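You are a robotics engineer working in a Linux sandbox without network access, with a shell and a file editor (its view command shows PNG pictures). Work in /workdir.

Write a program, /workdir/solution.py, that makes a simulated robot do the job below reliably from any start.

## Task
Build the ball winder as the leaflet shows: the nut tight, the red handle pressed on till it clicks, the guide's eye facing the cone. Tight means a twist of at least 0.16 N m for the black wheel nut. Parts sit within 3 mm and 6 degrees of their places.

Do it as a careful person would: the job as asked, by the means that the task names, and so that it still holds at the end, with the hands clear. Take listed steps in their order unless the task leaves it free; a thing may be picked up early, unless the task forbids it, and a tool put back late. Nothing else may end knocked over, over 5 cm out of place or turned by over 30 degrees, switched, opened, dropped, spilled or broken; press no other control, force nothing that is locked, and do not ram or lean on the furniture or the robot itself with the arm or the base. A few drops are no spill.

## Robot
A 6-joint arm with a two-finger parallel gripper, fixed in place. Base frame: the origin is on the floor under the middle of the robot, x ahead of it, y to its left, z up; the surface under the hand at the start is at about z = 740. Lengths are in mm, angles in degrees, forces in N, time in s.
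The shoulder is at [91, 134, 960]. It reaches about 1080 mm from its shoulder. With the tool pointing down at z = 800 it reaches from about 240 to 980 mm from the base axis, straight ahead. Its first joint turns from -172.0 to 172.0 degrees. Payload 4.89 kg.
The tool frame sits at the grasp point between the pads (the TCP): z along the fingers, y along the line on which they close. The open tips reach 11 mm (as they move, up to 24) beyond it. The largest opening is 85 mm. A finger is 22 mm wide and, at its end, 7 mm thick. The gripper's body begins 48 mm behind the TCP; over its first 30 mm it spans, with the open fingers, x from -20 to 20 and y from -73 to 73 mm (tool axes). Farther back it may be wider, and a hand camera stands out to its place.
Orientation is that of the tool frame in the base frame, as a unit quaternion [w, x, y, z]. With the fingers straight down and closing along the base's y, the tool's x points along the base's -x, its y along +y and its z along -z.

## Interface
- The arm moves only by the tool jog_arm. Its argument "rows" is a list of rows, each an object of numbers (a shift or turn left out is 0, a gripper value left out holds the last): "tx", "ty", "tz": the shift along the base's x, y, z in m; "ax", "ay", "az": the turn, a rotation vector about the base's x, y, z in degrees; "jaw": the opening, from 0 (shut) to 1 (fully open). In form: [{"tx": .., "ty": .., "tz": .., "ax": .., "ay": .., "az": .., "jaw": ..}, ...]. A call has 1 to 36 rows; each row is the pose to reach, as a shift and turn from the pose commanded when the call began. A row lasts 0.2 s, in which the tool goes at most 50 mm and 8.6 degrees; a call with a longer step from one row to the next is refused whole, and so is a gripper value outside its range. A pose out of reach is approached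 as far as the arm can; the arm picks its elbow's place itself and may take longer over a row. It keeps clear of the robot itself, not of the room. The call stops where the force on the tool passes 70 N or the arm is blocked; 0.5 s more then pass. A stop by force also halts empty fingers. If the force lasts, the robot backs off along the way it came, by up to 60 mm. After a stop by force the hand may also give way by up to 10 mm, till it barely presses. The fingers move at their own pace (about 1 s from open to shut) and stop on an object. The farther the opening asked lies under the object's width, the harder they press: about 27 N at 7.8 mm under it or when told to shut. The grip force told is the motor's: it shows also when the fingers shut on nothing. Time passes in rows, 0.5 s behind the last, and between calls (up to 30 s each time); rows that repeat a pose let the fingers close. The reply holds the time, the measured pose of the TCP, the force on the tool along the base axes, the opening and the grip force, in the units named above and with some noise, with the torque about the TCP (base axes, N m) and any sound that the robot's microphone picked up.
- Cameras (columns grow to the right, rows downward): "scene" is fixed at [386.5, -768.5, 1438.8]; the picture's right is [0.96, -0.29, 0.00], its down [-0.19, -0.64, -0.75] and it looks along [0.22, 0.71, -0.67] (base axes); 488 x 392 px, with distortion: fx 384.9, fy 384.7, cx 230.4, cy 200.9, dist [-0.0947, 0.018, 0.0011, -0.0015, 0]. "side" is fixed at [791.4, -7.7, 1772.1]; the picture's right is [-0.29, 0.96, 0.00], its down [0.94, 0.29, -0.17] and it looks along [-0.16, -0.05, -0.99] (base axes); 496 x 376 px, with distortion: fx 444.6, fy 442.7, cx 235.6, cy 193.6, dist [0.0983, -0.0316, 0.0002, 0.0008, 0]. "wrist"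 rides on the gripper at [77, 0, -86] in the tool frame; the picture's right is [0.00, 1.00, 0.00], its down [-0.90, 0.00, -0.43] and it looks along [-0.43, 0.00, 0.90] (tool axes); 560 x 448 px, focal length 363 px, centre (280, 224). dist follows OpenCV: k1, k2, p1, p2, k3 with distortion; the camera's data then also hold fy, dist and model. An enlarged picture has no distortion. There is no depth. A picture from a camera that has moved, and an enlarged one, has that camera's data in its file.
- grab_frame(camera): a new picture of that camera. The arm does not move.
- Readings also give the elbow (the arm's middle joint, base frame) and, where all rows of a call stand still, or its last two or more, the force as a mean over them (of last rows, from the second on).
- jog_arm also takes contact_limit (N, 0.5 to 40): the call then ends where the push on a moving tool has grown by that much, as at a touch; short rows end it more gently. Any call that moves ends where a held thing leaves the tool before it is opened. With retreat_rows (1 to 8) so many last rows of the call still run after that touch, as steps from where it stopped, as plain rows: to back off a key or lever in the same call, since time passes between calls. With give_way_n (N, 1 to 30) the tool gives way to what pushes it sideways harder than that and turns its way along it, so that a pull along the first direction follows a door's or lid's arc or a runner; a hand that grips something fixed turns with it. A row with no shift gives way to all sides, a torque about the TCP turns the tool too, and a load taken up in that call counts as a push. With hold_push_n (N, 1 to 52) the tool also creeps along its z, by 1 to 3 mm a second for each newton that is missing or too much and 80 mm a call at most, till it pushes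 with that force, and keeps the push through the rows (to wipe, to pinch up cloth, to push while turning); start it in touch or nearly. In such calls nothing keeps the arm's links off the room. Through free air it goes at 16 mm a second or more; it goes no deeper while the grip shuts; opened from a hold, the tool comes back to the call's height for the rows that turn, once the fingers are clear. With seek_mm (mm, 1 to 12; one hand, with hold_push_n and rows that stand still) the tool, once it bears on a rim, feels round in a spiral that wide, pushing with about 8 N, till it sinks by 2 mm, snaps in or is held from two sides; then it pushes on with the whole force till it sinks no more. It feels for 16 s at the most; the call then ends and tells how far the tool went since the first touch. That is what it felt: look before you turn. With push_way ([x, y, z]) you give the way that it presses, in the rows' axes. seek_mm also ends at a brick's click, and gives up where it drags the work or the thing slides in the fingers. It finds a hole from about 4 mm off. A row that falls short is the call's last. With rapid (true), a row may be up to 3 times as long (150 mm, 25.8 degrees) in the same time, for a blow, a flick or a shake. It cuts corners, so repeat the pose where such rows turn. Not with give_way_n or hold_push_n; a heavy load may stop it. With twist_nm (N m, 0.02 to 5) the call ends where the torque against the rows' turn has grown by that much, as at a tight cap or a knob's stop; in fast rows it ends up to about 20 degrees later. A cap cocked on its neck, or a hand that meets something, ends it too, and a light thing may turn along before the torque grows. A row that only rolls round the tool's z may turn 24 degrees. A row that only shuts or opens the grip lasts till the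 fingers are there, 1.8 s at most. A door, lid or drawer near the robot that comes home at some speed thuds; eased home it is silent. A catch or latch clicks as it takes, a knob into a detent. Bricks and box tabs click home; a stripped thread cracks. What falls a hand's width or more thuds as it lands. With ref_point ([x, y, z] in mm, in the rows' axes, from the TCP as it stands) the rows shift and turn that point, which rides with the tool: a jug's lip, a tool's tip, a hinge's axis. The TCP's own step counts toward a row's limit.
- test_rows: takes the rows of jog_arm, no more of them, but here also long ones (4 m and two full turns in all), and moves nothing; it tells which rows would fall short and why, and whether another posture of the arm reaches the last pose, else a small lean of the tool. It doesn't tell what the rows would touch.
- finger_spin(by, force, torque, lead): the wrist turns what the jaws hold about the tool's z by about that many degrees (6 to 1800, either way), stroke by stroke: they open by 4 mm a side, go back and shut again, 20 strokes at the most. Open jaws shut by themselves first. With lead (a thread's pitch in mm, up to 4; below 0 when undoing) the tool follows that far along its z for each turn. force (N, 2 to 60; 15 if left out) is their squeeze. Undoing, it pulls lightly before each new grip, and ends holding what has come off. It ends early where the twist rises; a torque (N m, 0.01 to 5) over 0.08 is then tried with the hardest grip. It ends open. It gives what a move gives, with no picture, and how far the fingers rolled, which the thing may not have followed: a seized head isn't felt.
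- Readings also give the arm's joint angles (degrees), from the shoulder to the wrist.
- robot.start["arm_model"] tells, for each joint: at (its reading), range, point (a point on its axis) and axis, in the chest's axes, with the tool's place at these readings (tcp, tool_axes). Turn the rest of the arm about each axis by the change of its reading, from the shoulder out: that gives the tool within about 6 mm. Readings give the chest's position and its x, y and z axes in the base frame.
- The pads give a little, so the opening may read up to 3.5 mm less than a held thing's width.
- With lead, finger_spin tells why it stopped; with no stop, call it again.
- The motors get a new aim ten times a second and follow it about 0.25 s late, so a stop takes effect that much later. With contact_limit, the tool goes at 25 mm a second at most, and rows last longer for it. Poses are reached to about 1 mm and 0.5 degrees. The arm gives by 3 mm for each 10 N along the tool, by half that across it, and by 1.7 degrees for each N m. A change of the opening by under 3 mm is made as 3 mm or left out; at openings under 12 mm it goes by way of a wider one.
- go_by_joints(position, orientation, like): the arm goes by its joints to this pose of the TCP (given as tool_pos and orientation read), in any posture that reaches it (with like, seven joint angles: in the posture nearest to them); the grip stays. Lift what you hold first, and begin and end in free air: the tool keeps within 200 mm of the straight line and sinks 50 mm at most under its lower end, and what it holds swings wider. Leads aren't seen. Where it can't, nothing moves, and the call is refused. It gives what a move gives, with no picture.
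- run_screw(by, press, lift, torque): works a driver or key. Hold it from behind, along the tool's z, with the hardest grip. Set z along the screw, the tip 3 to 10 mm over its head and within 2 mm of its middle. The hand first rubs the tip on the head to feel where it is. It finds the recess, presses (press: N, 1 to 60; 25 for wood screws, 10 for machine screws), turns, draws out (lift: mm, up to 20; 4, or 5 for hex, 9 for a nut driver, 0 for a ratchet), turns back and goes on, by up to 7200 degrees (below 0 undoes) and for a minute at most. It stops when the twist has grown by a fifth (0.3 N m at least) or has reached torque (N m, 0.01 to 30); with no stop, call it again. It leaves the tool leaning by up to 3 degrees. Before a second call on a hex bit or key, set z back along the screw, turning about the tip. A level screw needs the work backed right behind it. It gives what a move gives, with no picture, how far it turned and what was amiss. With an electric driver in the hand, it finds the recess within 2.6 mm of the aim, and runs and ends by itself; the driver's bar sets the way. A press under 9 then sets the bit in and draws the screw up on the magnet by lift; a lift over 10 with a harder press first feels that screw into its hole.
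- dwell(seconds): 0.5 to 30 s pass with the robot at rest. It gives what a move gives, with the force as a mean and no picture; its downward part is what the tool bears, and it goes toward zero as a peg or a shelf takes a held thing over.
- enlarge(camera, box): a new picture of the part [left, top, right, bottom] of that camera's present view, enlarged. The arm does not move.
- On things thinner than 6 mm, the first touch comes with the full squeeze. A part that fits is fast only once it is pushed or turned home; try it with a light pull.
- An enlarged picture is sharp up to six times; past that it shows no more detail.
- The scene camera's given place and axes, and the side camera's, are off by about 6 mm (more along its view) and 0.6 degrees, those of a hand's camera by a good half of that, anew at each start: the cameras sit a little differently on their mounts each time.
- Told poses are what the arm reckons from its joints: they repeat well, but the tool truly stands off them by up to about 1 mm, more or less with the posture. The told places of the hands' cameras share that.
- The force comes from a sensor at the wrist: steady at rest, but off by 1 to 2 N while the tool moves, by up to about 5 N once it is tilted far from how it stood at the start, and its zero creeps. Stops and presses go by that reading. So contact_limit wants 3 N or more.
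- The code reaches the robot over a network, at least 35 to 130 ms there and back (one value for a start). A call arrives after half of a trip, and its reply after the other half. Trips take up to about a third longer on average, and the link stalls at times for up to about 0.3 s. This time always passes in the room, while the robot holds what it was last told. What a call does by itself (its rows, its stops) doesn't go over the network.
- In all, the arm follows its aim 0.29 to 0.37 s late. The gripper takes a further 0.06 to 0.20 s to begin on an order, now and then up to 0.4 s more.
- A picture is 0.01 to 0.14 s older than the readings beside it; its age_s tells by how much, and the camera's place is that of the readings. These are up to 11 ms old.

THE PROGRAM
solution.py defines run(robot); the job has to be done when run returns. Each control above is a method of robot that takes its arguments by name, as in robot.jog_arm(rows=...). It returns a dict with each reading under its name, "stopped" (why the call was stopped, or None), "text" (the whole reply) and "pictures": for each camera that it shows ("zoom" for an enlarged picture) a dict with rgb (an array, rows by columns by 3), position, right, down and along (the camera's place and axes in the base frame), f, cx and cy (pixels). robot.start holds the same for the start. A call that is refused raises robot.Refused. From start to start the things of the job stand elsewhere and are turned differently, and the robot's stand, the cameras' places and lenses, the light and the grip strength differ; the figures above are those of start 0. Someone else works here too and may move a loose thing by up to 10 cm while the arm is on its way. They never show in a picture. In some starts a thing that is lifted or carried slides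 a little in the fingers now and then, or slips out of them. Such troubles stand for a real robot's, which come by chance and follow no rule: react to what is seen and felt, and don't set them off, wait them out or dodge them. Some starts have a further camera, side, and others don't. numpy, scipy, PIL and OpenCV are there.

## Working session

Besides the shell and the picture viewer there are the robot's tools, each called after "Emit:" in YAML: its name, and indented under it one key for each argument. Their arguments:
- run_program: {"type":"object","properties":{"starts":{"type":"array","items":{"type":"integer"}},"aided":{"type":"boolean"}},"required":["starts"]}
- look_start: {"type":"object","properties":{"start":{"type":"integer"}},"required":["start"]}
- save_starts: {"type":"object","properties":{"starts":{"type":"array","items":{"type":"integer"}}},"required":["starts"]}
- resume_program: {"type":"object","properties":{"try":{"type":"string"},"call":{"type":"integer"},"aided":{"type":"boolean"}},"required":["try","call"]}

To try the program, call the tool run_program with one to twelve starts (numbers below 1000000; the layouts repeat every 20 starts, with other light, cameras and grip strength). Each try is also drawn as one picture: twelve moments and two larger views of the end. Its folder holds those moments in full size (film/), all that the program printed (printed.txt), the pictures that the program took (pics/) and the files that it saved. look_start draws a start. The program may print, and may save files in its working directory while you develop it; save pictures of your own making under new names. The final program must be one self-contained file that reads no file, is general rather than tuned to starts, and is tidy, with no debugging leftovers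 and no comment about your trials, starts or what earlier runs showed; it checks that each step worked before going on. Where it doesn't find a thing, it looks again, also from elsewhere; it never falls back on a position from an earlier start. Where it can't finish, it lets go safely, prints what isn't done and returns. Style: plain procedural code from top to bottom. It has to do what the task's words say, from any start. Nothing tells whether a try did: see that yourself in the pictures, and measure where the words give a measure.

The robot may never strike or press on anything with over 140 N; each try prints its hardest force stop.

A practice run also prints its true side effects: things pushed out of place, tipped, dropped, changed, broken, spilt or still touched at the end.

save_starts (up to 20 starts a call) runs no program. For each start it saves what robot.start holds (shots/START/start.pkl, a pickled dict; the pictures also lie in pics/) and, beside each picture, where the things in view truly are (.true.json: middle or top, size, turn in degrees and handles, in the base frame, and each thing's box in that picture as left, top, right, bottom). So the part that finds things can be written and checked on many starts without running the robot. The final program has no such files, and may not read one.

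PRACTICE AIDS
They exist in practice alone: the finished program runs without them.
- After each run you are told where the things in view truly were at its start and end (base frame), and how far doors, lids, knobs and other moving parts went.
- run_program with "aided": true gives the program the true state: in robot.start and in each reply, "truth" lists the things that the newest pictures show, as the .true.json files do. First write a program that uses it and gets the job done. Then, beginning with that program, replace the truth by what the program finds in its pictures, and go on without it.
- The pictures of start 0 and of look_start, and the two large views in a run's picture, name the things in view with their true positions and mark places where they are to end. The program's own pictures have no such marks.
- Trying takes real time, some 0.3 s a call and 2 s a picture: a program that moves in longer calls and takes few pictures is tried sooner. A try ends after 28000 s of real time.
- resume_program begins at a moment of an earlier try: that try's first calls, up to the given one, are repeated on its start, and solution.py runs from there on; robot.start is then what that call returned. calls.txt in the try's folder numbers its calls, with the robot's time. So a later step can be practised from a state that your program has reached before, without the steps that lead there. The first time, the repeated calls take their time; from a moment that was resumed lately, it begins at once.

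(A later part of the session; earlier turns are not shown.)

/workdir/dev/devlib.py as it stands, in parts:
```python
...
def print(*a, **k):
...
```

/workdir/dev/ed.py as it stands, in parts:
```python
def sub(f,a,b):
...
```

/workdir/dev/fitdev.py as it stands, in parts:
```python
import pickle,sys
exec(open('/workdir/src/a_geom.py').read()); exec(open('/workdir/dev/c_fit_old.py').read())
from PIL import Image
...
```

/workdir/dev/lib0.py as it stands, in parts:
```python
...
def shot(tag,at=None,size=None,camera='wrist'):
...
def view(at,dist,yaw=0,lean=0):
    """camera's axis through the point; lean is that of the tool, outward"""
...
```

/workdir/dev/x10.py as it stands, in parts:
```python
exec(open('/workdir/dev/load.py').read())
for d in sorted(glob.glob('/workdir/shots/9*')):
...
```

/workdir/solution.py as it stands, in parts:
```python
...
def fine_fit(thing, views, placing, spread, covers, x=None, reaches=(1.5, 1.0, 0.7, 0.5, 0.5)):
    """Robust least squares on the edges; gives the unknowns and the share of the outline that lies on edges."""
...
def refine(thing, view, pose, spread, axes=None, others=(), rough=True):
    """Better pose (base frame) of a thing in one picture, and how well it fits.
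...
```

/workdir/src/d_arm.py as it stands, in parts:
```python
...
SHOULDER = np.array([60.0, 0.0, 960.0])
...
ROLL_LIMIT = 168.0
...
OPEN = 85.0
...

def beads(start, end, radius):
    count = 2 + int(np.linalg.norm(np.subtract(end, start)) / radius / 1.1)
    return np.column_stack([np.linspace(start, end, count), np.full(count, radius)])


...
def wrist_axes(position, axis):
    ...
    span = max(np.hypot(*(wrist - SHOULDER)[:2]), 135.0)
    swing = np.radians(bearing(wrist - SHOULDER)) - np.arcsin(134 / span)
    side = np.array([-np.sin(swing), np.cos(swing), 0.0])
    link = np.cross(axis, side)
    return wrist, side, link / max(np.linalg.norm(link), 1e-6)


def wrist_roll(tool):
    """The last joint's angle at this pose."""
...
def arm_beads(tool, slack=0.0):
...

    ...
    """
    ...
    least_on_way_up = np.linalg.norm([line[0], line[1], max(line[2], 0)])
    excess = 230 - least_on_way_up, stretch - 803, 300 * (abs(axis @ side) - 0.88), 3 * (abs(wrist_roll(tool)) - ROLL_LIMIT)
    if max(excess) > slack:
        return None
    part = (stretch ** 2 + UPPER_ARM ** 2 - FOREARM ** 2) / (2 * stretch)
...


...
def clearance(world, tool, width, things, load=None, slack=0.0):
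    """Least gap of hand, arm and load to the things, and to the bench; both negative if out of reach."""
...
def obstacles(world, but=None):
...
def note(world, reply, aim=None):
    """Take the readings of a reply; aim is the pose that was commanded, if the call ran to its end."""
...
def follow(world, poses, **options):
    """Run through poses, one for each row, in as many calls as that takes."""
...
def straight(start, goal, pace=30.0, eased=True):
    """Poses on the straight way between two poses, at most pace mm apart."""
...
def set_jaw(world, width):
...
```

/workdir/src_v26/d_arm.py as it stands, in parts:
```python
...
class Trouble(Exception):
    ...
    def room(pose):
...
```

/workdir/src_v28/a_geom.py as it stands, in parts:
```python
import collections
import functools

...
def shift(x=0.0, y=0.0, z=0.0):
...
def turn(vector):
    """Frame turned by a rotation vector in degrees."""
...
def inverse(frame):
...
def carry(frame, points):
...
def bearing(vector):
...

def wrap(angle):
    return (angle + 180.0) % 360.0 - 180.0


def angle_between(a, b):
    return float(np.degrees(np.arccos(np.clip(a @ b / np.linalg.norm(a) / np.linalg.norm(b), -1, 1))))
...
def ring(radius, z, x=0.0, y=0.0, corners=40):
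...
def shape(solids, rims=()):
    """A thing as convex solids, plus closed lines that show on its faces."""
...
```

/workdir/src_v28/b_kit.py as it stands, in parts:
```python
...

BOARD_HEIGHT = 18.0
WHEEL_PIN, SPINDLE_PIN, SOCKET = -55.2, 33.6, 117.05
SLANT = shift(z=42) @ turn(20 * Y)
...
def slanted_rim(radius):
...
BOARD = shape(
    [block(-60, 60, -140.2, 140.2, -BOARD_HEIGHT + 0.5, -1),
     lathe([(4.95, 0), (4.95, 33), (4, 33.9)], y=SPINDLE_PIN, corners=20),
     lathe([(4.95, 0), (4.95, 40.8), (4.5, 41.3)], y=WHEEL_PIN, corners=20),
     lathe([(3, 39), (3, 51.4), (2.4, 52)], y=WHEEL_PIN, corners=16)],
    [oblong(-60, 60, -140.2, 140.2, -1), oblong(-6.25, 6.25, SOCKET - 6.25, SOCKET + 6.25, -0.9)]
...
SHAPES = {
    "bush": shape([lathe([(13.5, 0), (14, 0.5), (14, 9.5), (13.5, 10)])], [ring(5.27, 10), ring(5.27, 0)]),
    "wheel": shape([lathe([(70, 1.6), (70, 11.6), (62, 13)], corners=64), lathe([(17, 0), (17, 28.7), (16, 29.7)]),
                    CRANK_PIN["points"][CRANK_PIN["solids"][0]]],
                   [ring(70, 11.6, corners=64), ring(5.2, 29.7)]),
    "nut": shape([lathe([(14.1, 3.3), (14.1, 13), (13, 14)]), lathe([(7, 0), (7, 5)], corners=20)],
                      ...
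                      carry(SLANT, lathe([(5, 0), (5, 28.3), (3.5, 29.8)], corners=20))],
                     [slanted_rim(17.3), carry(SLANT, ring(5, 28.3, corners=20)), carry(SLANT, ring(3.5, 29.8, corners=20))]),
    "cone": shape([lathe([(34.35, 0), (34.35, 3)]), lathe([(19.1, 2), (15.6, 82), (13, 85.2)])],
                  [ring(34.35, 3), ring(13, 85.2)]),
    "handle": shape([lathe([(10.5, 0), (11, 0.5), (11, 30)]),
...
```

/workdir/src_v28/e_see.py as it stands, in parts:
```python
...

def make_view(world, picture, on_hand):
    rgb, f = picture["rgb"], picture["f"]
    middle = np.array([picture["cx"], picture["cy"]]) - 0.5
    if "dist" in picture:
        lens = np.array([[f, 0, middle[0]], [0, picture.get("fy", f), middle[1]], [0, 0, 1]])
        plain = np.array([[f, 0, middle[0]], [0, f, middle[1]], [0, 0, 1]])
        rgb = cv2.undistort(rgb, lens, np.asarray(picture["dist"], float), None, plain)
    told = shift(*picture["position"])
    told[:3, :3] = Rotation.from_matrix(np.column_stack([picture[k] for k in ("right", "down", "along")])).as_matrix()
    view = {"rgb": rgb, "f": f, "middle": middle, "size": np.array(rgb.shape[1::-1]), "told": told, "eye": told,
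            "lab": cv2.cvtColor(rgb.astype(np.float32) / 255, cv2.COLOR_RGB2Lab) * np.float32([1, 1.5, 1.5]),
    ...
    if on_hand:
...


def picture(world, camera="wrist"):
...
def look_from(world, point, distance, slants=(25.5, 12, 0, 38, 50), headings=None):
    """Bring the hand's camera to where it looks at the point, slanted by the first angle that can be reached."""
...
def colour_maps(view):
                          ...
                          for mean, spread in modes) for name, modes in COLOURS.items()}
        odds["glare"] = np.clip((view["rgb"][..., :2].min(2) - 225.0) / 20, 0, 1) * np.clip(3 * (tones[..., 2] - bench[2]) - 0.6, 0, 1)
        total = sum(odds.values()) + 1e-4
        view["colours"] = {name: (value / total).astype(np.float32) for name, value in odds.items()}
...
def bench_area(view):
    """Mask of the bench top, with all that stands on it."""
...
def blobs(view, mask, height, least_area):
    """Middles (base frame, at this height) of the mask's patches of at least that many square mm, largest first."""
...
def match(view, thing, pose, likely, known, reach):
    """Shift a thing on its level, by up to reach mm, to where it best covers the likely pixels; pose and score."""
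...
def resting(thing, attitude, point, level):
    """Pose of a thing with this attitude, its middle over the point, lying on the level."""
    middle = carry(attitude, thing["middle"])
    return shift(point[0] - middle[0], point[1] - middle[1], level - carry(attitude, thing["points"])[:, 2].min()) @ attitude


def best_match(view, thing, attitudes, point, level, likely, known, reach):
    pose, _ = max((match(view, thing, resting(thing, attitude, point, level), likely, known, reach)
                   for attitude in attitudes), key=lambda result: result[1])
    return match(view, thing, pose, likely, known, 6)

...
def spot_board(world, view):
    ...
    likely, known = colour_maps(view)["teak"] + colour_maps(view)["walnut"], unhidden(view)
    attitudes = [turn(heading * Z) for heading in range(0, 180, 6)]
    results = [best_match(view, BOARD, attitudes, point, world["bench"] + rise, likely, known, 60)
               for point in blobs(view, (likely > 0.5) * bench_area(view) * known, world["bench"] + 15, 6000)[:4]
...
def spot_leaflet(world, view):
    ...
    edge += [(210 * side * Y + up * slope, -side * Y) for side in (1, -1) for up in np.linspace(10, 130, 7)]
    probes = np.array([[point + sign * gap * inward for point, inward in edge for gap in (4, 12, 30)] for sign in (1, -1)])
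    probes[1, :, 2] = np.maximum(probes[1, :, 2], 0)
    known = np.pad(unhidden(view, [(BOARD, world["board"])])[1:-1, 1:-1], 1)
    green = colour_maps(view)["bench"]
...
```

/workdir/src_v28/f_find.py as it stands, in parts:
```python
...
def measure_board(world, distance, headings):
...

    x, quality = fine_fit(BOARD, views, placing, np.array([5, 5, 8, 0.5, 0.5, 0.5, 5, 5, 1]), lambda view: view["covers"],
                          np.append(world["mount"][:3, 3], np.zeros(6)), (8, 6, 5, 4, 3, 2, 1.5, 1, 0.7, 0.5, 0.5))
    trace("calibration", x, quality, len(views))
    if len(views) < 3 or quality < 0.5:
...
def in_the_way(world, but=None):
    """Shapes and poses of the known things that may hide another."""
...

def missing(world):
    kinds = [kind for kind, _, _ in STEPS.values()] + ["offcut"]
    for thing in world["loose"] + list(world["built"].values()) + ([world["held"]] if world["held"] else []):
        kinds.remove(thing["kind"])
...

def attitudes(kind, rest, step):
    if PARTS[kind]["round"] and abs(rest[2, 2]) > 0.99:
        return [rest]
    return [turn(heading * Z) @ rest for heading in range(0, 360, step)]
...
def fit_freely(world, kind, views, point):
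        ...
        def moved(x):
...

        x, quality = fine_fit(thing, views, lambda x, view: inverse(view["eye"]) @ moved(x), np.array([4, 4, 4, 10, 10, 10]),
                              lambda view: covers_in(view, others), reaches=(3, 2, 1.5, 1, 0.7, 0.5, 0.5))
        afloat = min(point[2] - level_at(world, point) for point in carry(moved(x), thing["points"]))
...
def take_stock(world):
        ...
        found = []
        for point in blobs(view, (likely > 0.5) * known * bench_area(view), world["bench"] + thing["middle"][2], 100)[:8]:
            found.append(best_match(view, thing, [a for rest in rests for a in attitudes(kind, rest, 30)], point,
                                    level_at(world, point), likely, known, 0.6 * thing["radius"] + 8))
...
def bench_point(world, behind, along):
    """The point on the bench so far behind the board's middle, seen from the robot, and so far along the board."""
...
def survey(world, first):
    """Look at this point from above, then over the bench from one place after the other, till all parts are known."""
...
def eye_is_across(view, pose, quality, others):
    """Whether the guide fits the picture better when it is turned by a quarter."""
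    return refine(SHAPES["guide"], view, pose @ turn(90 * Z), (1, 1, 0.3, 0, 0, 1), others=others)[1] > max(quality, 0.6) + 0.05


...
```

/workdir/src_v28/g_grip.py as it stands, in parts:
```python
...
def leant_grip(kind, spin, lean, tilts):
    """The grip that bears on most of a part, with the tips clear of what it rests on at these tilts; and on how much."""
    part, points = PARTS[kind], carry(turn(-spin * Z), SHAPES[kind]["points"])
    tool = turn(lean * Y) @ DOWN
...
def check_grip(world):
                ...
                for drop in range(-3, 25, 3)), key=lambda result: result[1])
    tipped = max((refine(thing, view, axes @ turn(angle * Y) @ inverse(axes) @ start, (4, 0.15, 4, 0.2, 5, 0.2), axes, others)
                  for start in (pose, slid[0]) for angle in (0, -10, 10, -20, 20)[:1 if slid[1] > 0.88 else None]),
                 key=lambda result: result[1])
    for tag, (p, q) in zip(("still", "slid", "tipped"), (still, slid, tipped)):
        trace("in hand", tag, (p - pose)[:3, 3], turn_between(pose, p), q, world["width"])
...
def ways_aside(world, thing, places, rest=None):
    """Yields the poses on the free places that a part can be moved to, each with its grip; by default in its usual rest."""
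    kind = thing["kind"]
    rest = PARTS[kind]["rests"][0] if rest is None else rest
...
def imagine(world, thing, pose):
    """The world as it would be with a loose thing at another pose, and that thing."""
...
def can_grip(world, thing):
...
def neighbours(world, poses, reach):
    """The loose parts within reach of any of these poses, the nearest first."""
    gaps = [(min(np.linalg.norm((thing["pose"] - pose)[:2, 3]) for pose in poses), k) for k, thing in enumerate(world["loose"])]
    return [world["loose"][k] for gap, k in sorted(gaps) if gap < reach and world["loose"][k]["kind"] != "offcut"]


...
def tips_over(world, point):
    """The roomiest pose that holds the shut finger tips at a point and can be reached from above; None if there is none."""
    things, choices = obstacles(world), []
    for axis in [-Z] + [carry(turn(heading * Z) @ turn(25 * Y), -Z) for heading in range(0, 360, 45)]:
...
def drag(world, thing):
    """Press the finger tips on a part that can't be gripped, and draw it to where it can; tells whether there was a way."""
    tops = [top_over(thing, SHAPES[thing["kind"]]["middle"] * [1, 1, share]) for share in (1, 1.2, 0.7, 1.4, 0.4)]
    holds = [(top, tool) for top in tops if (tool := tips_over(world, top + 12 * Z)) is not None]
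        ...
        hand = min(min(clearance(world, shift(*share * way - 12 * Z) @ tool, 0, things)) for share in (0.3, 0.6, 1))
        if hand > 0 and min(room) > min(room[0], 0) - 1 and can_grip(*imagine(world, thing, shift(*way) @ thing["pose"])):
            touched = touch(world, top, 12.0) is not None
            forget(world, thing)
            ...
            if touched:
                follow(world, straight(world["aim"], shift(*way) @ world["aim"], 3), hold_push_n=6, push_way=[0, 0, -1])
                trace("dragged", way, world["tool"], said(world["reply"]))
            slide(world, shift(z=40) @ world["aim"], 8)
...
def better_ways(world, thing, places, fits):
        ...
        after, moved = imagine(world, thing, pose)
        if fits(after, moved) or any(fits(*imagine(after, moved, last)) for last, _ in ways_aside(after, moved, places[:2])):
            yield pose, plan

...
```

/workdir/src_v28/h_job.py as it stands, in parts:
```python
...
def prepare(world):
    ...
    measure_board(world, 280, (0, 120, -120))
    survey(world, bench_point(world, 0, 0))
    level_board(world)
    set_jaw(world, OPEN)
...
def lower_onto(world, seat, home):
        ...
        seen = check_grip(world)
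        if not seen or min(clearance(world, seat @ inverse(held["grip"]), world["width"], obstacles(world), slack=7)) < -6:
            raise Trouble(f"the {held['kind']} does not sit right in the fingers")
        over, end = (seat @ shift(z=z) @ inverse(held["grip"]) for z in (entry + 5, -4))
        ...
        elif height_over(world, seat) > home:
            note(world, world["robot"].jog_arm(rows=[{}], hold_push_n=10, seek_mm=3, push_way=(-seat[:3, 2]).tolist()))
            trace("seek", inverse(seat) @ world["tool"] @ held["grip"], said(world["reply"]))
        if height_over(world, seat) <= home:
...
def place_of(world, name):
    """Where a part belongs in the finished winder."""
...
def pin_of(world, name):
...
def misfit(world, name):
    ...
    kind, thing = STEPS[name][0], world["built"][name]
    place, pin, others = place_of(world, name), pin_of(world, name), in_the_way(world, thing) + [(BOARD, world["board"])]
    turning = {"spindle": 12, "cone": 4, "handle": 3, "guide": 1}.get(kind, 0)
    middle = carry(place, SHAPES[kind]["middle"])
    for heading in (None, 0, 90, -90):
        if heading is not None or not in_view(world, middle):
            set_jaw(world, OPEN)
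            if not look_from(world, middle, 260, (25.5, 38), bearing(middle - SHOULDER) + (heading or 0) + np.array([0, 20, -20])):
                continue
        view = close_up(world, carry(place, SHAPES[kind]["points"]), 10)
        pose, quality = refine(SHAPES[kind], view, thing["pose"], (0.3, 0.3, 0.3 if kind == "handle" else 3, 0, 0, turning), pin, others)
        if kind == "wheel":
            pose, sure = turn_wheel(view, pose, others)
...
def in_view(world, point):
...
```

```bash
cd /workdir && python3 - <<'E'
exec(open('dev/ed.py').read())
sub('a_geom.py','''import collections
''','''"""Builds the ball winder: two bushes, wheel, nut, spindle, cone, handle and guide, in the leaflet's order.

The board and the parts are found by colour and measured by fitting their outlines to the hand camera's pictures.
Each part is gripped, measured in the fingers, lowered onto its pin till it touches, and checked in its place.
All that the program knows is kept in one dict, "world".  Poses are 4 x 4 frames; units are mm, degrees and N.
"""
import collections
''')
sub('b_kit.py','''                     [slanted_rim(17.3), carry(SLANT, ring(5, 28.3, corners=20)), carry(SLANT, ring(3.5, 29.8, corners=20))]),
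''','''                     [slanted_rim(17.3), carry(SLANT, ring(5, 28.3, corners=20)),
                      carry(SLANT, ring(3.5, 29.8, corners=20))]),
''')
sub('d_arm.py','''    excess = 230 - least_on_way_up, stretch - 803, 300 * (abs(axis @ side) - 0.88), 3 * (abs(wrist_roll(tool)) - ROLL_LIMIT)
    if max(excess) > slack:
''','''    sideways, roll = abs(axis @ side), abs(wrist_roll(tool))
    if max(230 - least_on_way_up, stretch - 803, 300 * (sideways - 0.88), 3 * (roll - ROLL_LIMIT)) > slack:
''')
sub('e_see.py','''        odds["glare"] = np.clip((view["rgb"][..., :2].min(2) - 225.0) / 20, 0, 1) * np.clip(3 * (tones[..., 2] - bench[2]) - 0.6, 0, 1)
''','''        washed_out = np.clip((view["rgb"][..., :2].min(2) - 225.0) / 20, 0, 1)
        odds["glare"] = washed_out * np.clip(3 * (tones[..., 2] - bench[2]) - 0.6, 0, 1)
''')
sub('e_see.py','''    return shift(point[0] - middle[0], point[1] - middle[1], level - carry(attitude, thing["points"])[:, 2].min()) @ attitude
''','''    lowest = carry(attitude, thing["points"])[:, 2].min()
    return shift(point[0] - middle[0], point[1] - middle[1], level - lowest) @ attitude
''')
sub('e_see.py','''    probes = np.array([[point + sign * gap * inward for point, inward in edge for gap in (4, 12, 30)] for sign in (1, -1)])
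''','''    probes = np.array([[point + sign * gap * inward for point, inward in edge for gap in (4, 12, 30)]
                       for sign in (1, -1)])
''')
sub('f_find.py','''    x, quality = fine_fit(BOARD, views, placing, np.array([5, 5, 8, 0.5, 0.5, 0.5, 5, 5, 1]), lambda view: view["covers"],
                          np.append(world["mount"][:3, 3], np.zeros(6)), (8, 6, 5, 4, 3, 2, 1.5, 1, 0.7, 0.5, 0.5))
''','''    spread, guess = np.array([5, 5, 8, 0.5, 0.5, 0.5, 5, 5, 1]), np.append(world["mount"][:3, 3], np.zeros(6))
    x, quality = fine_fit(BOARD, views, placing, spread, lambda view: view["covers"], guess,
                          (8, 6, 5, 4, 3, 2, 1.5, 1, 0.7, 0.5, 0.5))
''')
sub('f_find.py','''        x, quality = fine_fit(thing, views, lambda x, view: inverse(view["eye"]) @ moved(x), np.array([4, 4, 4, 10, 10, 10]),
''','''        x, quality = fine_fit(thing, views, lambda x, view: inverse(view["eye"]) @ moved(x), np.repeat([4, 10], 3),
''')
sub('f_find.py','''        for point in blobs(view, (likely > 0.5) * known * bench_area(view), world["bench"] + thing["middle"][2], 100)[:8]:
''','''        patches = (likely > 0.5) * known * bench_area(view)
        for point in blobs(view, patches, world["bench"] + thing["middle"][2], 100)[:8]:
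''')
sub('f_find.py','''    return refine(SHAPES["guide"], view, pose @ turn(90 * Z), (1, 1, 0.3, 0, 0, 1), others=others)[1] > max(quality, 0.6) + 0.05
''','''    _, across = refine(SHAPES["guide"], view, pose @ turn(90 * Z), (1, 1, 0.3, 0, 0, 1), others=others)
    return across > max(quality, 0.6) + 0.05
''')
sub('g_grip.py','''    """The grip that bears on most of a part, with the tips clear of what it rests on at these tilts; and on how much."""
''','''    """The grip that bears on most of a part, the tips clear of what it rests on at these tilts; and on how much."""
''')
sub('g_grip.py','''    tipped = max((refine(thing, view, axes @ turn(angle * Y) @ inverse(axes) @ start, (4, 0.15, 4, 0.2, 5, 0.2), axes, others)
                  for start in (pose, slid[0]) for angle in (0, -10, 10, -20, 20)[:1 if slid[1] > 0.88 else None]),
                 key=lambda result: result[1])
''','''    angles = (0,) if slid[1] > 0.88 else (0, -10, 10, -20, 20)
    starts = [axes @ turn(angle * Y) @ inverse(axes) @ start for start in (pose, slid[0]) for angle in angles]
    tipped = max((refine(thing, view, start, (4, 0.15, 4, 0.2, 5, 0.2), axes, others) for start in starts),
                 key=lambda result: result[1])
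''')
sub('g_grip.py','''    """Yields the poses on the free places that a part can be moved to, each with its grip; by default in its usual rest."""
''','''    """Yields poses on the free places that a part can be moved to, each with its grip; by default in its usual rest."""
''')
sub('g_grip.py','''    gaps = [(min(np.linalg.norm((thing["pose"] - pose)[:2, 3]) for pose in poses), k) for k, thing in enumerate(world["loose"])]
    return [world["loose"][k] for gap, k in sorted(gaps) if gap < reach and world["loose"][k]["kind"] != "offcut"]
''','''    def gap(thing):
        return min(np.linalg.norm((thing["pose"] - pose)[:2, 3]) for pose in poses)

    return sorted((thing for thing in world["loose"] if gap(thing) < reach and thing["kind"] != "offcut"), key=gap)
''')
sub('g_grip.py','''    """The roomiest pose that holds the shut finger tips at a point and can be reached from above; None if there is none."""
''','''    """The roomiest pose that has the shut finger tips at a point and can be reached from above, or None."""
''')
sub('g_grip.py','''    """Press the finger tips on a part that can't be gripped, and draw it to where it can; tells whether there was a way."""
''','''    """Press the tips on a part that can't be gripped and draw it to where it can; tells whether there was a way."""
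''')
sub('g_grip.py','''        if hand > 0 and min(room) > min(room[0], 0) - 1 and can_grip(*imagine(world, thing, shift(*way) @ thing["pose"])):
''','''        clear = hand > 0 and min(room) > min(room[0], 0) - 1
        if clear and can_grip(*imagine(world, thing, shift(*way) @ thing["pose"])):
''')
sub('g_grip.py','''                follow(world, straight(world["aim"], shift(*way) @ world["aim"], 3), hold_push_n=6, push_way=[0, 0, -1])
''','''                poses = straight(world["aim"], shift(*way) @ world["aim"], 3)
                follow(world, poses, hold_push_n=6, push_way=[0, 0, -1])
''')
sub('g_grip.py','''        if fits(after, moved) or any(fits(*imagine(after, moved, last)) for last, _ in ways_aside(after, moved, places[:2])):
''','''        onward = ways_aside(after, moved, places[:2])
        if fits(after, moved) or any(fits(*imagine(after, moved, last)) for last, _ in onward):
''')
sub('h_job.py','''        if not seen or min(clearance(world, seat @ inverse(held["grip"]), world["width"], obstacles(world), slack=7)) < -6:
''','''        room = min(clearance(world, seat @ inverse(held["grip"]), world["width"], obstacles(world), slack=7))
        if not seen or room < -6:
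''')
sub('h_job.py','''            note(world, world["robot"].jog_arm(rows=[{}], hold_push_n=10, seek_mm=3, push_way=(-seat[:3, 2]).tolist()))
''','''            inward = (-seat[:3, 2]).tolist()
            note(world, world["robot"].jog_arm(rows=[{}], hold_push_n=10, seek_mm=3, push_way=inward))
''')
sub('h_job.py','''    place, pin, others = place_of(world, name), pin_of(world, name), in_the_way(world, thing) + [(BOARD, world["board"])]
    turning = {"spindle": 12, "cone": 4, "handle": 3, "guide": 1}.get(kind, 0)
    middle = carry(place, SHAPES[kind]["middle"])
    for heading in (None, 0, 90, -90):
        if heading is not None or not in_view(world, middle):
            set_jaw(world, OPEN)
            if not look_from(world, middle, 260, (25.5, 38), bearing(middle - SHOULDER) + (heading or 0) + np.array([0, 20, -20])):
                continue
''','''    place, pin = place_of(world, name), pin_of(world, name)
    others = in_the_way(world, thing) + [(BOARD, world["board"])]
    turning = {"spindle": 12, "cone": 4, "handle": 3, "guide": 1}.get(kind, 0)
    spread = (0.3, 0.3, 0.3 if kind == "handle" else 3, 0, 0, turning)
    middle = carry(place, SHAPES[kind]["middle"])
    for heading in (None, 0, 90, -90):
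        if heading is not None or not in_view(world, middle):
            set_jaw(world, OPEN)
            headings = bearing(middle - SHOULDER) + (heading or 0) + np.array([0, 20, -20])
            if not look_from(world, middle, 260, (25.5, 38), headings):
                continue
''')
sub('h_job.py','''        pose, quality = refine(SHAPES[kind], view, thing["pose"], (0.3, 0.3, 0.3 if kind == "handle" else 3, 0, 0, turning), pin, others)
''','''        pose, quality = refine(SHAPES[kind], view, thing["pose"], spread, pin, others)
''')
sub('h_job.py','''    survey(world, bench_point(world, 0, 0))
''','''    world["lost"] = bench_point(world, 0, 0)
    survey(world, world["lost"])
''')
open('src/y_world.py','w').write('''# ---------------------------------------------------------------- the job


def new_world(robot):
    """All that the program knows about the robot and the room."""
    start = robot.start["pictures"]["wrist"]
    lens = {"f": start["f"], "middle": np.array([start["cx"], start["cy"]]),
            "size": np.array(start["rgb"].shape[1::-1])}
    world = {
        "robot": robot, "heard": "", "held": None,
        # The hand's camera: where it is told to be, where it truly sits, and how unsure that still is (mm).
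        "lens": lens, "offset": np.zeros(3), "looks": 0, "mount": np.eye(4), "blur": 5.0, "sights": [],
        "bench": BENCH_HEIGHT, "board": None, "leaflet": None, "ready": False,
        "loose": [], "built": {}, "done": set(),
        # The search: where a part was last, what has proved to be something else, and how often each was missed.
        "lost": None, "dismissed": [], "misses": collections.Counter(),
    }
    note(world, robot.start)
    return world


''')
sub('b_kit.py','''BOARD_HEIGHT = 18.0
''','''BENCH_HEIGHT, BOARD_HEIGHT = 740.0, 18.0
''')
E
awk 'length>120{print FILENAME":"FNR": "length}' src/*.py; python3 dev/final.py; cat > dev/lint.py <<'E'
import ast,re,builtins
s=open('/workdir/solution.py').read(); t=ast.parse(s)
tops=[n.name for n in t.body if isinstance(n,(ast.FunctionDef,ast.ClassDef))]+[x.id for n in t.body if isinstance(n,ast.Assign) for tg in n.targets for x in ast.walk(tg) if isinstance(x,ast.Name)]
loads=[n.id for n in ast.walk(t) if isinstance(n,ast.Name) and isinstance(n.ctx,ast.Load)]
print('unused top',[n for n in tops if n not in loads])
imports=['collections','functools','cv2','np','ConvexHull','Rotation']
for f in t.body:
    if isinstance(f,ast.FunctionDef):
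        st={n.id for n in ast.walk(f) if isinstance(n,ast.Name) and isinstance(n.ctx,ast.Store)}|{a.arg for n in ast.walk(f) if isinstance(n,ast.arguments) for a in n.args+([n.kwarg] if n.kwarg else [])}|{n.name for n in ast.walk(f) if isinstance(n,(ast.FunctionDef,ast.ExceptHandler)) and n is not f and n.name}
        ld={n.id for n in ast.walk(f) if isinstance(n,ast.Name) and isinstance(n.ctx,ast.Load)}
        u=st-ld-{'_'}; d=ld-st-set(tops)-set(imports)-set(dir(builtins)); sh=st&set(tops)
        if u or d or sh: print(f.name,'unused',u,'undefined',d,'shadows',sh)
print(re.findall(r'\n\n\n\n+',s), [m for m in re.findall(r'.*\n(?:\n)(?:def |# ---).*',s) if m.split('\n')[0].strip()][:10])
E
python3 dev/lint.py
```

```text
1783 lines; longest 120
unused top ['wrap', 'run']
wrist_axes unused set() undefined set() shadows {'swing'}
make_view unused set() undefined set() shadows {'picture'}
best_match unused set() undefined set() shadows {'attitudes'}
spot_board unused set() undefined set() shadows {'attitudes'}
[] ['from scipy.spatial.transform import Rotation\n\n# ---------------------------------------------------------------- frames']
```

```bash
cd /workdir && python3 - <<'E'
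exec(open('dev/ed.py').read())
sub('a_geom.py','''def wrap(angle):
    return (angle + 180.0) % 360.0 - 180.0


''','')
open('dev/load.py','a').write("def wrap(a): return (a+180.)%360.-180.\n")
sub('d_arm.py','''    swing = np.radians(bearing(wrist - SHOULDER)) - np.arcsin(134 / span)
    side = np.array([-np.sin(swing), np.cos(swing), 0.0])
''','''    first_joint = np.radians(bearing(wrist - SHOULDER)) - np.arcsin(134 / span)
    side = np.array([-np.sin(first_joint), np.cos(first_joint), 0.0])
''')
sub('e_see.py','''def make_view(world, picture, on_hand):
    rgb, f = picture["rgb"], picture["f"]
    middle = np.array([picture["cx"], picture["cy"]]) - 0.5
    if "dist" in picture:
        lens = np.array([[f, 0, middle[0]], [0, picture.get("fy", f), middle[1]], [0, 0, 1]])
        plain = np.array([[f, 0, middle[0]], [0, f, middle[1]], [0, 0, 1]])
        rgb = cv2.undistort(rgb, lens, np.asarray(picture["dist"], float), None, plain)
    told = shift(*picture["position"])
    told[:3, :3] = Rotation.from_matrix(np.column_stack([picture[k] for k in ("right", "down", "along")])).as_matrix()
''','''def make_view(world, shot, on_hand):
    """A picture without distortion, with its camera's frame as told and as it truly is (the eye)."""
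    rgb, f = shot["rgb"], shot["f"]
    middle = np.array([shot["cx"], shot["cy"]]) - 0.5
    if "dist" in shot:
        lens = np.array([[f, 0, middle[0]], [0, shot.get("fy", f), middle[1]], [0, 0, 1]])
        plain = np.array([[f, 0, middle[0]], [0, f, middle[1]], [0, 0, 1]])
        rgb = cv2.undistort(rgb, lens, np.asarray(shot["dist"], float), None, plain)
    told = shift(*shot["position"])
    told[:3, :3] = Rotation.from_matrix(np.column_stack([shot[k] for k in ("right", "down", "along")])).as_matrix()
''')
sub('e_see.py','''def best_match(view, thing, attitudes, point, level, likely, known, reach):
    pose, _ = max((match(view, thing, resting(thing, attitude, point, level), likely, known, reach)
                   for attitude in attitudes), key=lambda result: result[1])
''','''def best_match(view, thing, choices, point, level, likely, known, reach):
    """The best match of a thing near a point, out of these attitudes."""
    pose, _ = max((match(view, thing, resting(thing, attitude, point, level), likely, known, reach)
                   for attitude in choices), key=lambda result: result[1])
''')
sub('e_see.py','''    attitudes = [turn(heading * Z) for heading in range(0, 180, 6)]
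    results = [best_match(view, BOARD, attitudes, point,''','''    choices = [turn(heading * Z) for heading in range(0, 180, 6)]
    results = [best_match(view, BOARD, choices, point,''')
sub('a_geom.py','''from scipy.spatial.transform import Rotation

#''','''from scipy.spatial.transform import Rotation


#''')
sub('d_arm.py','''def beads(start, end, radius):
''','''def beads(start, end, radius):
    """A row of spheres (x, y, z, radius)."""
''')
sub('f_find.py','''def missing(world):
''','''def missing(world):
    """The kinds of the things whose places aren't known, one entry for each."""
''')
sub('f_find.py','''def attitudes(kind, rest, step):
''','''def attitudes(kind, rest, step):
    """A rest, turned every way that looks different."""
''')
E
cat > dev/noside.py <<'E'
# practice only: as if the start had no side camera
_run2 = run
def run(robot):
    robot.start["pictures"].pop("side", None)
    print("cameras", list(robot.start["pictures"]))
    _run2(robot)
E
python3 dev/final.py; python3 dev/lint.py; dev/build.sh dev/noside.py
```

```text
1785 lines; longest 120
unused top ['run']
[] []
```

Emit:
run_program:
  starts: [74,60,61,63,67,71,76,78]

```text
start 74: the program ran to its end; ended at 616 s after 203 calls; force stops 0; side effects: none; picture: runs/031_start74/film.png
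truly, at the start (base frame, mm): brass bush middle [160.0, 689.0, 745.0], turned 61.0 degrees; brass bush middle [218.0, 879.0, 745.0], turned -157.0 degrees; drive wheel middle [677.0, 614.0, 758.0], turned 95.0 degrees; slanted spindle head middle [49.0, 696.0, 776.0], turned 134.0 degrees; winding cone middle [127.0, 851.0, 783.0], turned 74.0 degrees; yarn guide middle [659.0, 448.0, 796.0], turned -154.0 degrees; black wheel nut middle [214.0, 501.0, 747.0], turned 171.0 degrees; red crank handle middle [483.0, 610.0, 752.0], turned -36.0 degrees
truly, at the end (base frame, mm): brass bush middle [357.0, 682.0, 763.0], turned 46.0 degrees; brass bush middle [294.0, 744.0, 763.0], turned -172.0 degrees; drive wheel middle [356.0, 682.0, 786.0], turned -44.0 degrees; slanted spindle head middle [294.0, 744.0, 804.0], turned -45.0 degrees; winding cone middle [284.0, 755.0, 850.0], turned 54.0 degrees; yarn guide middle [235.0, 803.0, 800.0], turned -46.0 degrees; black wheel nut middle [357.0, 682.0, 806.0], turned 176.0 degrees; red crank handle middle [386.0, 653.0, 808.0], turned -102.0 degrees; ball winder leaflet middle [512.0, 920.0, 873.0], turned -45.0 degrees
cameras ['scene', 'wrist']
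Trouble: the nut is not where it was.
The ball winder is built.

start 60: the program ran to its end; ended at 585 s after 202 calls; force stops 0; side effects: none; picture: runs/031_start60/film.png
truly, at the start (base frame, mm): brass bush middle [578.0, 59.0, 745.0], turned 63.0 degrees; brass bush middle [583.0, -23.0, 745.0], turned -66.0 degrees; drive wheel middle [716.0, -284.0, 758.0], turned -77.0 degrees; slanted spindle head middle [692.0, 194.0, 776.0], turned 133.0 degrees; winding cone middle [774.0, 204.0, 783.0], turned -100.0 degrees; yarn guide middle [565.0, -362.0, 796.0], turned 37.0 degrees; black wheel nut middle [545.0, -132.0, 747.0], turned -123.0 degrees; red crank handle middle [509.0, -428.0, 752.0], turned -106.0 degrees; drilled offcut middle [694.0, -455.0, 751.0], turned -90.0 degrees
truly, at the end (base frame, mm): brass bush middle [734.0, -31.0, 763.0], turned 62.0 degrees; brass bush middle [734.0, -120.0, 763.0], turned -66.0 degrees; drive wheel middle [734.0, -120.0, 786.0], turned -90.0 degrees; slanted spindle head middle [734.0, -32.0, 804.0], turned -90.0 degrees; winding cone middle [734.0, -16.0, 850.0], turned -102.0 degrees; yarn guide middle [734.0, 52.0, 800.0], turned -90.0 degrees; black wheel nut middle [734.0, -120.0, 806.0], turned -101.0 degrees; red crank handle middle [734.0, -162.0, 808.0], turned -139.0 degrees; ball winder leaflet middle [991.0, -3.0, 873.0], turned -85.0 degrees
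cameras ['scene', 'wrist']
The ball winder is built.

start 61: the program ran to its end; ended at 596 s after 210 calls; force stops 0; side effects: none; picture: runs/031_start61/film.png
truly, at the start (base frame, mm): brass bush middle [875.0, 392.0, 745.0], turned -157.0 degrees; brass bush middle [667.0, 80.0, 745.0], turned 178.0 degrees; drive wheel middle [958.0, -354.0, 758.0], turned 90.0 degrees; slanted spindle head middle [869.0, -11.0, 776.0], turned 95.0 degrees; winding cone middle [730.0, 213.0, 783.0], turned -38.0 degrees; yarn guide middle [807.0, -213.0, 796.0], turned 82.0 degrees; black wheel nut middle [623.0, -150.0, 747.0], turned -155.0 degrees; red crank handle middle [571.0, -73.0, 752.0], turned -114.0 degrees
truly, at the end (base frame, mm): brass bush middle [784.0, -70.0, 763.0], turned 174.0 degrees; brass bush middle [784.0, 19.0, 763.0], turned 163.0 degrees; drive wheel middle [784.0, -70.0, 786.0], turned -90.0 degrees; slanted spindle head middle [784.0, 18.0, 804.0], turned -91.0 degrees; winding cone middle [784.0, 34.0, 850.0], turned -36.0 degrees; yarn guide middle [784.0, 102.0, 800.0], turned 90.0 degrees; black wheel nut middle [784.0, -70.0, 806.0], turned -140.0 degrees; red crank handle middle [784.0, -112.0, 808.0], turned -138.0 degrees; ball winder leaflet middle [1043.0, 46.0, 873.0], turned -101.0 degrees
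cameras ['scene', 'wrist']
Trouble: the bush has slipped out of the fingers.
Trouble: the bush has slipped out of the fingers.
The ball winder is built.

start 63: the program ran to its end; ended at 586 s after 200 calls; force stops 0; side effects: none; picture: runs/031_start63/film.png
truly, at the start (base frame, mm): brass bush middle [654.0, 379.0, 745.0], turned -135.0 degrees; brass bush middle [843.0, 306.0, 745.0], turned -118.0 degrees; drive wheel middle [832.0, -241.0, 758.0], turned 78.0 degrees; slanted spindle head middle [513.0, 106.0, 776.0], turned 140.0 degrees; winding cone middle [679.0, 491.0, 783.0], turned -40.0 degrees; yarn guide middle [601.0, -207.0, 796.0], turned -179.0 degrees; black wheel nut middle [603.0, 58.0, 747.0], turned 32.0 degrees; red crank handle middle [551.0, -19.0, 752.0], turned -128.0 degrees; drilled offcut middle [694.0, -305.0, 751.0], turned -90.0 degrees
truly, at the end (base frame, mm): brass bush middle [734.0, 119.0, 763.0], turned -150.0 degrees; brass bush middle [734.0, 30.0, 763.0], turned -148.0 degrees; drive wheel middle [734.0, 30.0, 786.0], turned -89.0 degrees; slanted spindle head middle [734.0, 118.0, 804.0], turned -90.0 degrees; winding cone middle [734.0, 133.0, 850.0], turned -70.0 degrees; yarn guide middle [735.0, 202.0, 800.0], turned 90.0 degrees; black wheel nut middle [734.0, 30.0, 806.0], turned 16.0 degrees; red crank handle middle [735.0, -12.0, 808.0], turned -148.0 degrees; ball winder leaflet middle [1005.0, 76.0, 873.0], turned -92.0 degrees
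cameras ['scene', 'wrist']
Trouble: the nut is not where it was.
The ball winder is built.

start 67: the program ran to its end; ended at 560 s after 181 calls; force stops 0; side effects: none; picture: runs/031_start67/film.png
truly, at the start (base frame, mm): brass bush middle [570.0, -131.0, 745.0], turned 84.0 degrees; brass bush middle [534.0, 171.0, 745.0], turned 24.0 degrees; drive wheel middle [912.0, -372.0, 758.0], turned 9.0 degrees; slanted spindle head middle [494.0, -77.0, 776.0], turned 150.0 degrees; winding cone middle [767.0, 272.0, 783.0], turned 26.0 degrees; yarn guide middle [640.0, -261.0, 796.0], turned 55.0 degrees; black wheel nut middle [587.0, -323.0, 747.0], turned 13.0 degrees; red crank handle middle [528.0, -276.0, 752.0], turned 171.0 degrees; ball winder leaflet middle [974.0, 9.0, 873.0], turned -89.0 degrees
truly, at the end (base frame, mm): brass bush middle [684.0, -120.0, 763.0], turned 84.0 degrees; brass bush middle [684.0, -32.0, 763.0], turned 9.0 degrees; drive wheel middle [684.0, -120.0, 786.0], turned -89.0 degrees; slanted spindle head middle [684.0, -32.0, 804.0], turned -90.0 degrees; winding cone middle [684.0, -17.0, 850.0], turned 9.0 degrees; yarn guide middle [684.0, 52.0, 800.0], turned 89.0 degrees; black wheel nut middle [684.0, -120.0, 806.0], turned 32.0 degrees; red crank handle middle [685.0, -162.0, 808.0], turned -139.0 degrees; ball winder leaflet middle [974.0, 9.0, 873.0], turned -89.0 degrees
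cameras ['scene', 'wrist']
The ball winder is built.

start 71: the program ran to its end; ended at 619 s after 207 calls; force stops 0; side effects: none; picture: runs/031_start71/film.png
truly, at the start (base frame, mm): brass bush middle [643.0, -145.0, 745.0], turned 95.0 degrees; brass bush middle [525.0, 23.0, 745.0], turned 19.0 degrees; drive wheel middle [831.0, -312.0, 758.0], turned -6.0 degrees; slanted spindle head middle [866.0, 90.0, 776.0], turned 139.0 degrees; winding cone middle [858.0, 213.0, 783.0], turned 170.0 degrees; yarn guide middle [552.0, -361.0, 796.0], turned -88.0 degrees; black wheel nut middle [892.0, -76.0, 747.0], turned 130.0 degrees; red crank handle middle [576.0, -270.0, 752.0], turned 170.0 degrees
truly, at the end (base frame, mm): brass bush middle [784.0, -120.0, 763.0], turned 111.0 degrees; brass bush middle [784.0, -32.0, 763.0], turned 19.0 degrees; drive wheel middle [784.0, -120.0, 786.0], turned -88.0 degrees; slanted spindle head middle [784.0, -32.0, 804.0], turned -90.0 degrees; winding cone middle [783.0, -17.0, 850.0], turned 171.0 degrees; yarn guide middle [784.0, 52.0, 800.0], turned -90.0 degrees; black wheel nut middle [784.0, -120.0, 806.0], turned 135.0 degrees; red crank handle middle [785.0, -162.0, 808.0], turned -137.0 degrees; ball winder leaflet middle [1043.0, -2.0, 873.0], turned -93.0 degrees
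cameras ['scene', 'wrist']
The ball winder is built.

start 76: the program ran to its end; ended at 563 s after 190 calls; force stops 0; side effects: none; picture: runs/031_start76/film.png
truly, at the start (base frame, mm): brass bush middle [844.0, -37.0, 745.0], turned -132.0 degrees; brass bush middle [580.0, -33.0, 745.0], turned -159.0 degrees; drive wheel middle [741.0, -279.0, 758.0], turned 176.0 degrees; slanted spindle head middle [845.0, 188.0, 776.0], turned 78.0 degrees; winding cone middle [786.0, 277.0, 783.0], turned 3.0 degrees; yarn guide middle [913.0, -368.0, 796.0], turned -120.0 degrees; black wheel nut middle [625.0, -284.0, 747.0], turned -28.0 degrees; red crank handle middle [511.0, -36.0, 752.0], turned -130.0 degrees; drilled offcut middle [694.0, -405.0, 751.0], turned -90.0 degrees
truly, at the end (base frame, mm): brass bush middle [734.0, 18.0, 763.0], turned -132.0 degrees; brass bush middle [734.0, -70.0, 763.0], turned -159.0 degrees; drive wheel middle [734.0, -70.0, 786.0], turned -90.0 degrees; slanted spindle head middle [734.0, 18.0, 804.0], turned -90.0 degrees; winding cone middle [734.0, 34.0, 850.0], turned -10.0 degrees; yarn guide middle [733.0, 102.0, 800.0], turned -90.0 degrees; black wheel nut middle [734.0, -70.0, 806.0], turned 10.0 degrees; red crank handle middle [734.0, -112.0, 808.0], turned -151.0 degrees; ball winder leaflet middle [1036.0, 51.0, 873.0], turned -91.0 degrees
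cameras ['scene', 'wrist']
The ball winder is built.

start 78: the program ran to its end; ended at 706 s after 246 calls; force stops 0; side effects: none; picture: runs/031_start78/film.png
truly, at the start (base frame, mm): brass bush middle [528.0, 13.0, 745.0], turned -165.0 degrees; brass bush middle [593.0, 252.0, 745.0], turned 104.0 degrees; drive wheel middle [673.0, -244.0, 758.0], turned 92.0 degrees; slanted spindle head middle [543.0, 76.0, 776.0], turned 98.0 degrees; winding cone middle [726.0, 206.0, 783.0], turned 54.0 degrees; yarn guide middle [713.0, -507.0, 796.0], turned -68.0 degrees; black wheel nut middle [567.0, -78.0, 747.0], turned 145.0 degrees; red crank handle middle [545.0, -186.0, 752.0], turned -41.0 degrees
truly, at the end (base frame, mm): brass bush middle [684.0, -70.0, 763.0], turned 166.0 degrees; brass bush middle [684.0, 19.0, 763.0], turned 74.0 degrees; drive wheel middle [684.0, -70.0, 786.0], turned -88.0 degrees; slanted spindle head middle [684.0, 19.0, 804.0], turned -90.0 degrees; winding cone middle [684.0, 34.0, 850.0], turned 53.0 degrees; yarn guide middle [684.0, 102.0, 800.0], turned -90.0 degrees; black wheel nut middle [684.0, -70.0, 806.0], turned 169.0 degrees; red crank handle middle [686.0, -112.0, 808.0], turned -136.0 degrees; ball winder leaflet middle [978.0, -39.0, 873.0], turned -86.0 degrees
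cameras ['scene', 'wrist']
Trouble: the spindle has slipped out of the fingers.
The ball winder is built.
```

```bash
cd /workdir && for r in 031_start74 031_start63 029_start53; do echo == $r; grep -n "nut" runs/$r/trace.txt | grep -v "free" | cut -c1-170 | head -12; done; echo; grep -h "misfit" runs/031_*/trace.txt | awk '{n=$2; if($3=="bush"){h=$4;a=$5}else{h=$3;a=$4}; print n,h,a,$(NF-1)}' | sort | awk '{k=$1; if(!(k in c)){mh[k]=$2;Mh[k]=$2;ma[k]=$3;Ma[k]=$3;mq[k]=$4}; c[k]++; if($2<mh[k])mh[k]=$2; if($2>Mh[k])Mh[k]=$2; if($3<ma[k])ma[k]=$3; if($3>Ma[k])Ma[k]=$3; if($4<mq[k])mq[k]=$4} END{for(k in c)print k,c[k],"h",mh[k],Mh[k],"ang",ma[k],Ma[k],"minq",mq[k]}'; grep -h "twist\|press" runs/031_*/trace.txt | cut -c1-220 | head -24
```

```text
== 031_start74
10:    examined nut 0.62 0.84 [217.71 501.27 740.00 | yaw 0.0 tilt 0.0>118] #16
40:    PLAN nut 43 45 0 [217.71 501.27 768.06 | yaw -120.0 tilt 180.0>-62] #39
41:    look again nut [-0.14  0.21  0.  ] [217.57 501.49 740.56 | yaw 0.0 tilt 0.0>118] 0.0 #40
42:>> Trouble: the nut is not where it was.
44:    examined nut 0.75 0.99 [213.96 558.07 740.56 | yaw -0.0 tilt 0.0>-138] #42
59:    located nut 4 [213.7  558.51 747.56] [214.10 558.99 740.73 | yaw 99.3 tilt 0.2>137] 0.83 #46
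60:    PLAN nut 43 300 0 [214.02 559.07 768.23 | yaw -125.7 tilt 179.8>-43] #46
61:    look again nut [0.07 0.24 0.  ] [214.18 559.23 740.73 | yaw 99.3 tilt 0.2>137] 0.92 #47
62:    gripped nut 28.0 28.1 [0.09 0.18 27.51 | yaw -165.2 tilt 179.5>-67] #47
71:    misfit nut 0.16 -0.0 [-0.06 0.19 0.16 | yaw -0.0 tilt 0.0>119] 0.9 #49
== 031_start63
7:    examined nut 0.63 0.94 [603.03 58.94 740.00 | yaw -0.0 tilt 0.0>-2] #12
40:    PLAN nut 43 0 0 [603.03 58.94 767.76 | yaw 165.0 tilt 180.0>178] #39
41:    look again nut [-0.28 -0.12 -0.  ] [602.75 58.83 740.26 | yaw -0.0 tilt 0.0>-2] 0.01 #40
42:>> Trouble: the nut is not where it was.
44:    examined nut 0.76 0.96 [616.48 138.33 740.26 | yaw -0.0 tilt 0.0>74] #42
59:    located nut 4 [616.55 138.64 747.26] [616.82 138.43 740.55 | yaw -103.5 tilt 0.4>29] 0.83 #46
60:    PLAN nut 43 -240 0 [616.98 138.52 768.04 | yaw -178.5 tilt 179.6>-151] #46
61:    look again nut [ 0.14 -0.09  0.  ] [616.95 138.34 740.55 | yaw -103.5 tilt 0.4>29] 0.9 #47
62:    gripped nut 27.6 26.5 [-0.11 -0.07 27.76 | yaw 165.0 tilt 179.9>147] #47
71:    misfit nut 0.05 -0.0 [0.15 0.43 0.05 | yaw -0.0 tilt 0.0>55] 0.9 #49
== 029_start53
5:    examined nut 0.62 0.94 [620.68 34.11 740.00 | yaw -0.0 tilt 0.0>37] #11
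50:    PLAN nut 43 0 0 [620.68 34.11 767.40 | yaw 165.0 tilt 180.0>-143] #44
51:    look again nut [0. 0. 0.] [620.68 34.11 739.90 | yaw -0.0 tilt 0.0>37] 0.0 #45
52:>> Trouble: the nut is not where it was.
54:    examined nut 0.65 0.9 [575.89 2.13 739.90 | yaw -0.0 tilt 0.0>40] #47
69:    located nut 4 [575.62   1.84 746.9 ] [576.46 1.46 740.09 | yaw -45.8 tilt 0.2>96] 0.85 #51
70:    PLAN nut 43 -315 0 [576.45 1.55 767.59 | yaw 164.2 tilt 179.8>-84] #51
71:    look again nut [0.04 0.05 0.  ] [576.50 1.52 740.09 | yaw -45.8 tilt 0.2>96] 0.94 #52
72:    gripped nut 28.1 36.0 [0.13 0.06 27.55 | yaw 165.1 tilt 179.8>-121] #52
81:    misfit nut -0.19 0.0 [-0.00 0.37 -0.19 | yaw 0.0 tilt 0.0>92] 0.87 #54

spindle 9 h -0.57 1.29 ang -4.45 1.01 minq 0.73
guide 8 h -0.06 1.37 ang -1.02 0.34 minq 0.88
wheel 9 h -0.16 0.4 ang -0.92 0.82 minq 0.0
nut 8 h -0.34 0.78 ang 0.0 0.0 minq 0.83
wheel's 8 h -0.98 -0.44 ang 0.0 0.0 minq 0.96
cone 16 h -0.92 0.24 ang -1.03 0.31 minq 0.9
spindle's 8 h -0.91 -0.53 ang 0.0 0.0 minq 0.98
handle 16 h -0.07 0.14 ang -0.38 2.56 minq 0.99
    spin [733.44 -120.53 827.74 | yaw 156.2 tilt 179.6>-30] F: [-0.1, 0.1, -0.5] | mean force: [0.03, -0.01, -0.26] | fingers rolled: 358.0 | strokes: 5 | stopped: the twist at the wrist rose to the torque asked for #42
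    twist [-0.11  0.02 -0.81] 0.0 F: [0.1, -0.5, -0.3] | row 4: the torque grew by the amount asked #42
    press 22 -0.1 F: [0.2, -0.6, 2.5] | heard: snap | row 11: touch #59
    spin [784.42 -70.15 827.56 | yaw 161.9 tilt 179.5>126] F: [0.3, 0.6, 0.4] | mean force: [0.38, 0.74, 0.27] | fingers rolled: 354.0 | strokes: 5 | stopped: the twist at the wrist rose to the torque asked for #46
    twist [ 0.13  0.1  -2.32] 0.0 F: [0.4, 0.6, 0.2] | row 6: the torque grew by the amount asked #46
    press 22 -0.48 F: [0.5, -1.5, 4.4] | heard: snap | row 11: touch #59
    spin [735.10 30.13 827.40 | yaw 165.8 tilt 179.6>-26] F: [-0.4, -0.4, 0.2] | mean force: [-0.42, -0.38, 0.2] | fingers rolled: 354.0 | strokes: 5 | stopped: the twist at the wrist rose to the torque asked for #48
    twist [ 0.    0.   -0.58] 0.0 F: [-0.8, -0.5, 0.1] | row 4: the torque grew by the amount asked #48
    press 22 -0.44 F: [-0.3, -1.7, 3.6] | heard: snap | row 10: touch #60
    spin [684.05 -121.45 827.14 | yaw 154.3 tilt 179.5>-76] F: [-0.3, 0.0, 0.0] | mean force: [-0.02, -0.12, 0.07] | fingers rolled: 351.0 | strokes: 5 | stopped: the twist at the wrist rose to the torque asked for #40
    twist [-0.   0.  -0.7] 0.0 F: [0.0, -0.3, 0.1] | row 4: the torque grew by the amount asked #40
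    press 22 -0.26 F: [0.0, -0.5, 2.6] | heard: snap | row 10: touch #52
    spin [783.56 -119.71 827.17 | yaw 150.0 tilt 179.7>-78] F: [-0.1, 0.6, -0.2] | mean force: [-0.03, 0.52, -0.06] | fingers rolled: 351.0 | strokes: 5 | stopped: the twist at the wrist rose to the torque asked for #45
    twist [ 0.11 -0.02 -0.25] 0.0 F: [0.1, -0.1, 0.2] | row 3: the torque grew by the amount asked #45
    press 22 -0.09 F: [-0.2, -0.8, 3.3] | heard: snap | row 11: touch #62
    spin [358.38 681.78 827.73 | yaw -126.6 tilt 179.4>80] F: [-0.6, 0.1, 0.2] | mean force: [-0.37, 0.15, 0.39] | fingers rolled: 350.0 | strokes: 5 | stopped: the twist at the wrist rose to the torque asked for #48
    twist [ 0.01 -0.26 -1.54] 0.0 F: [-0.4, 0.3, 1.4] | row 5: the torque grew by the amount asked #48
    press 22 0.03 F: [-0.5, -0.6, 4.0] | heard: snap | row 11: touch #60
    spin [733.72 -69.11 826.89 | yaw 160.3 tilt 179.7>80] F: [0.0, 0.1, -0.1] | mean force: [0.02, -0.2, 0.15] | fingers rolled: 353.0 | strokes: 5 | stopped: the twist at the wrist rose to the torque asked for #45
    twist [-0.01 -0.11 -1.26] 0.0 F: [0.4, -0.4, 0.3] | row 4: the torque grew by the amount asked #45
    press 22 -0.24 F: [0.2, -0.6, 3.1] | heard: snap | row 10: touch #57
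    spin [683.66 -68.14 827.65 | yaw 157.3 tilt 179.2>-117] F: [0.1, -0.5, -0.4] | mean force: [0.14, -0.55, -0.23] | fingers rolled: 353.0 | strokes: 5 | stopped: the twist at the wrist rose to the torque asked for #48
    twist [-0.11  0.02 -2.2 ] 0.0 F: [0.6, -0.4, 0.4] | row 6: the torque grew by the amount asked #48
    press 22 -0.35 F: [0.6, -1.2, 2.0] | heard: snap | row 10: touch #75
```

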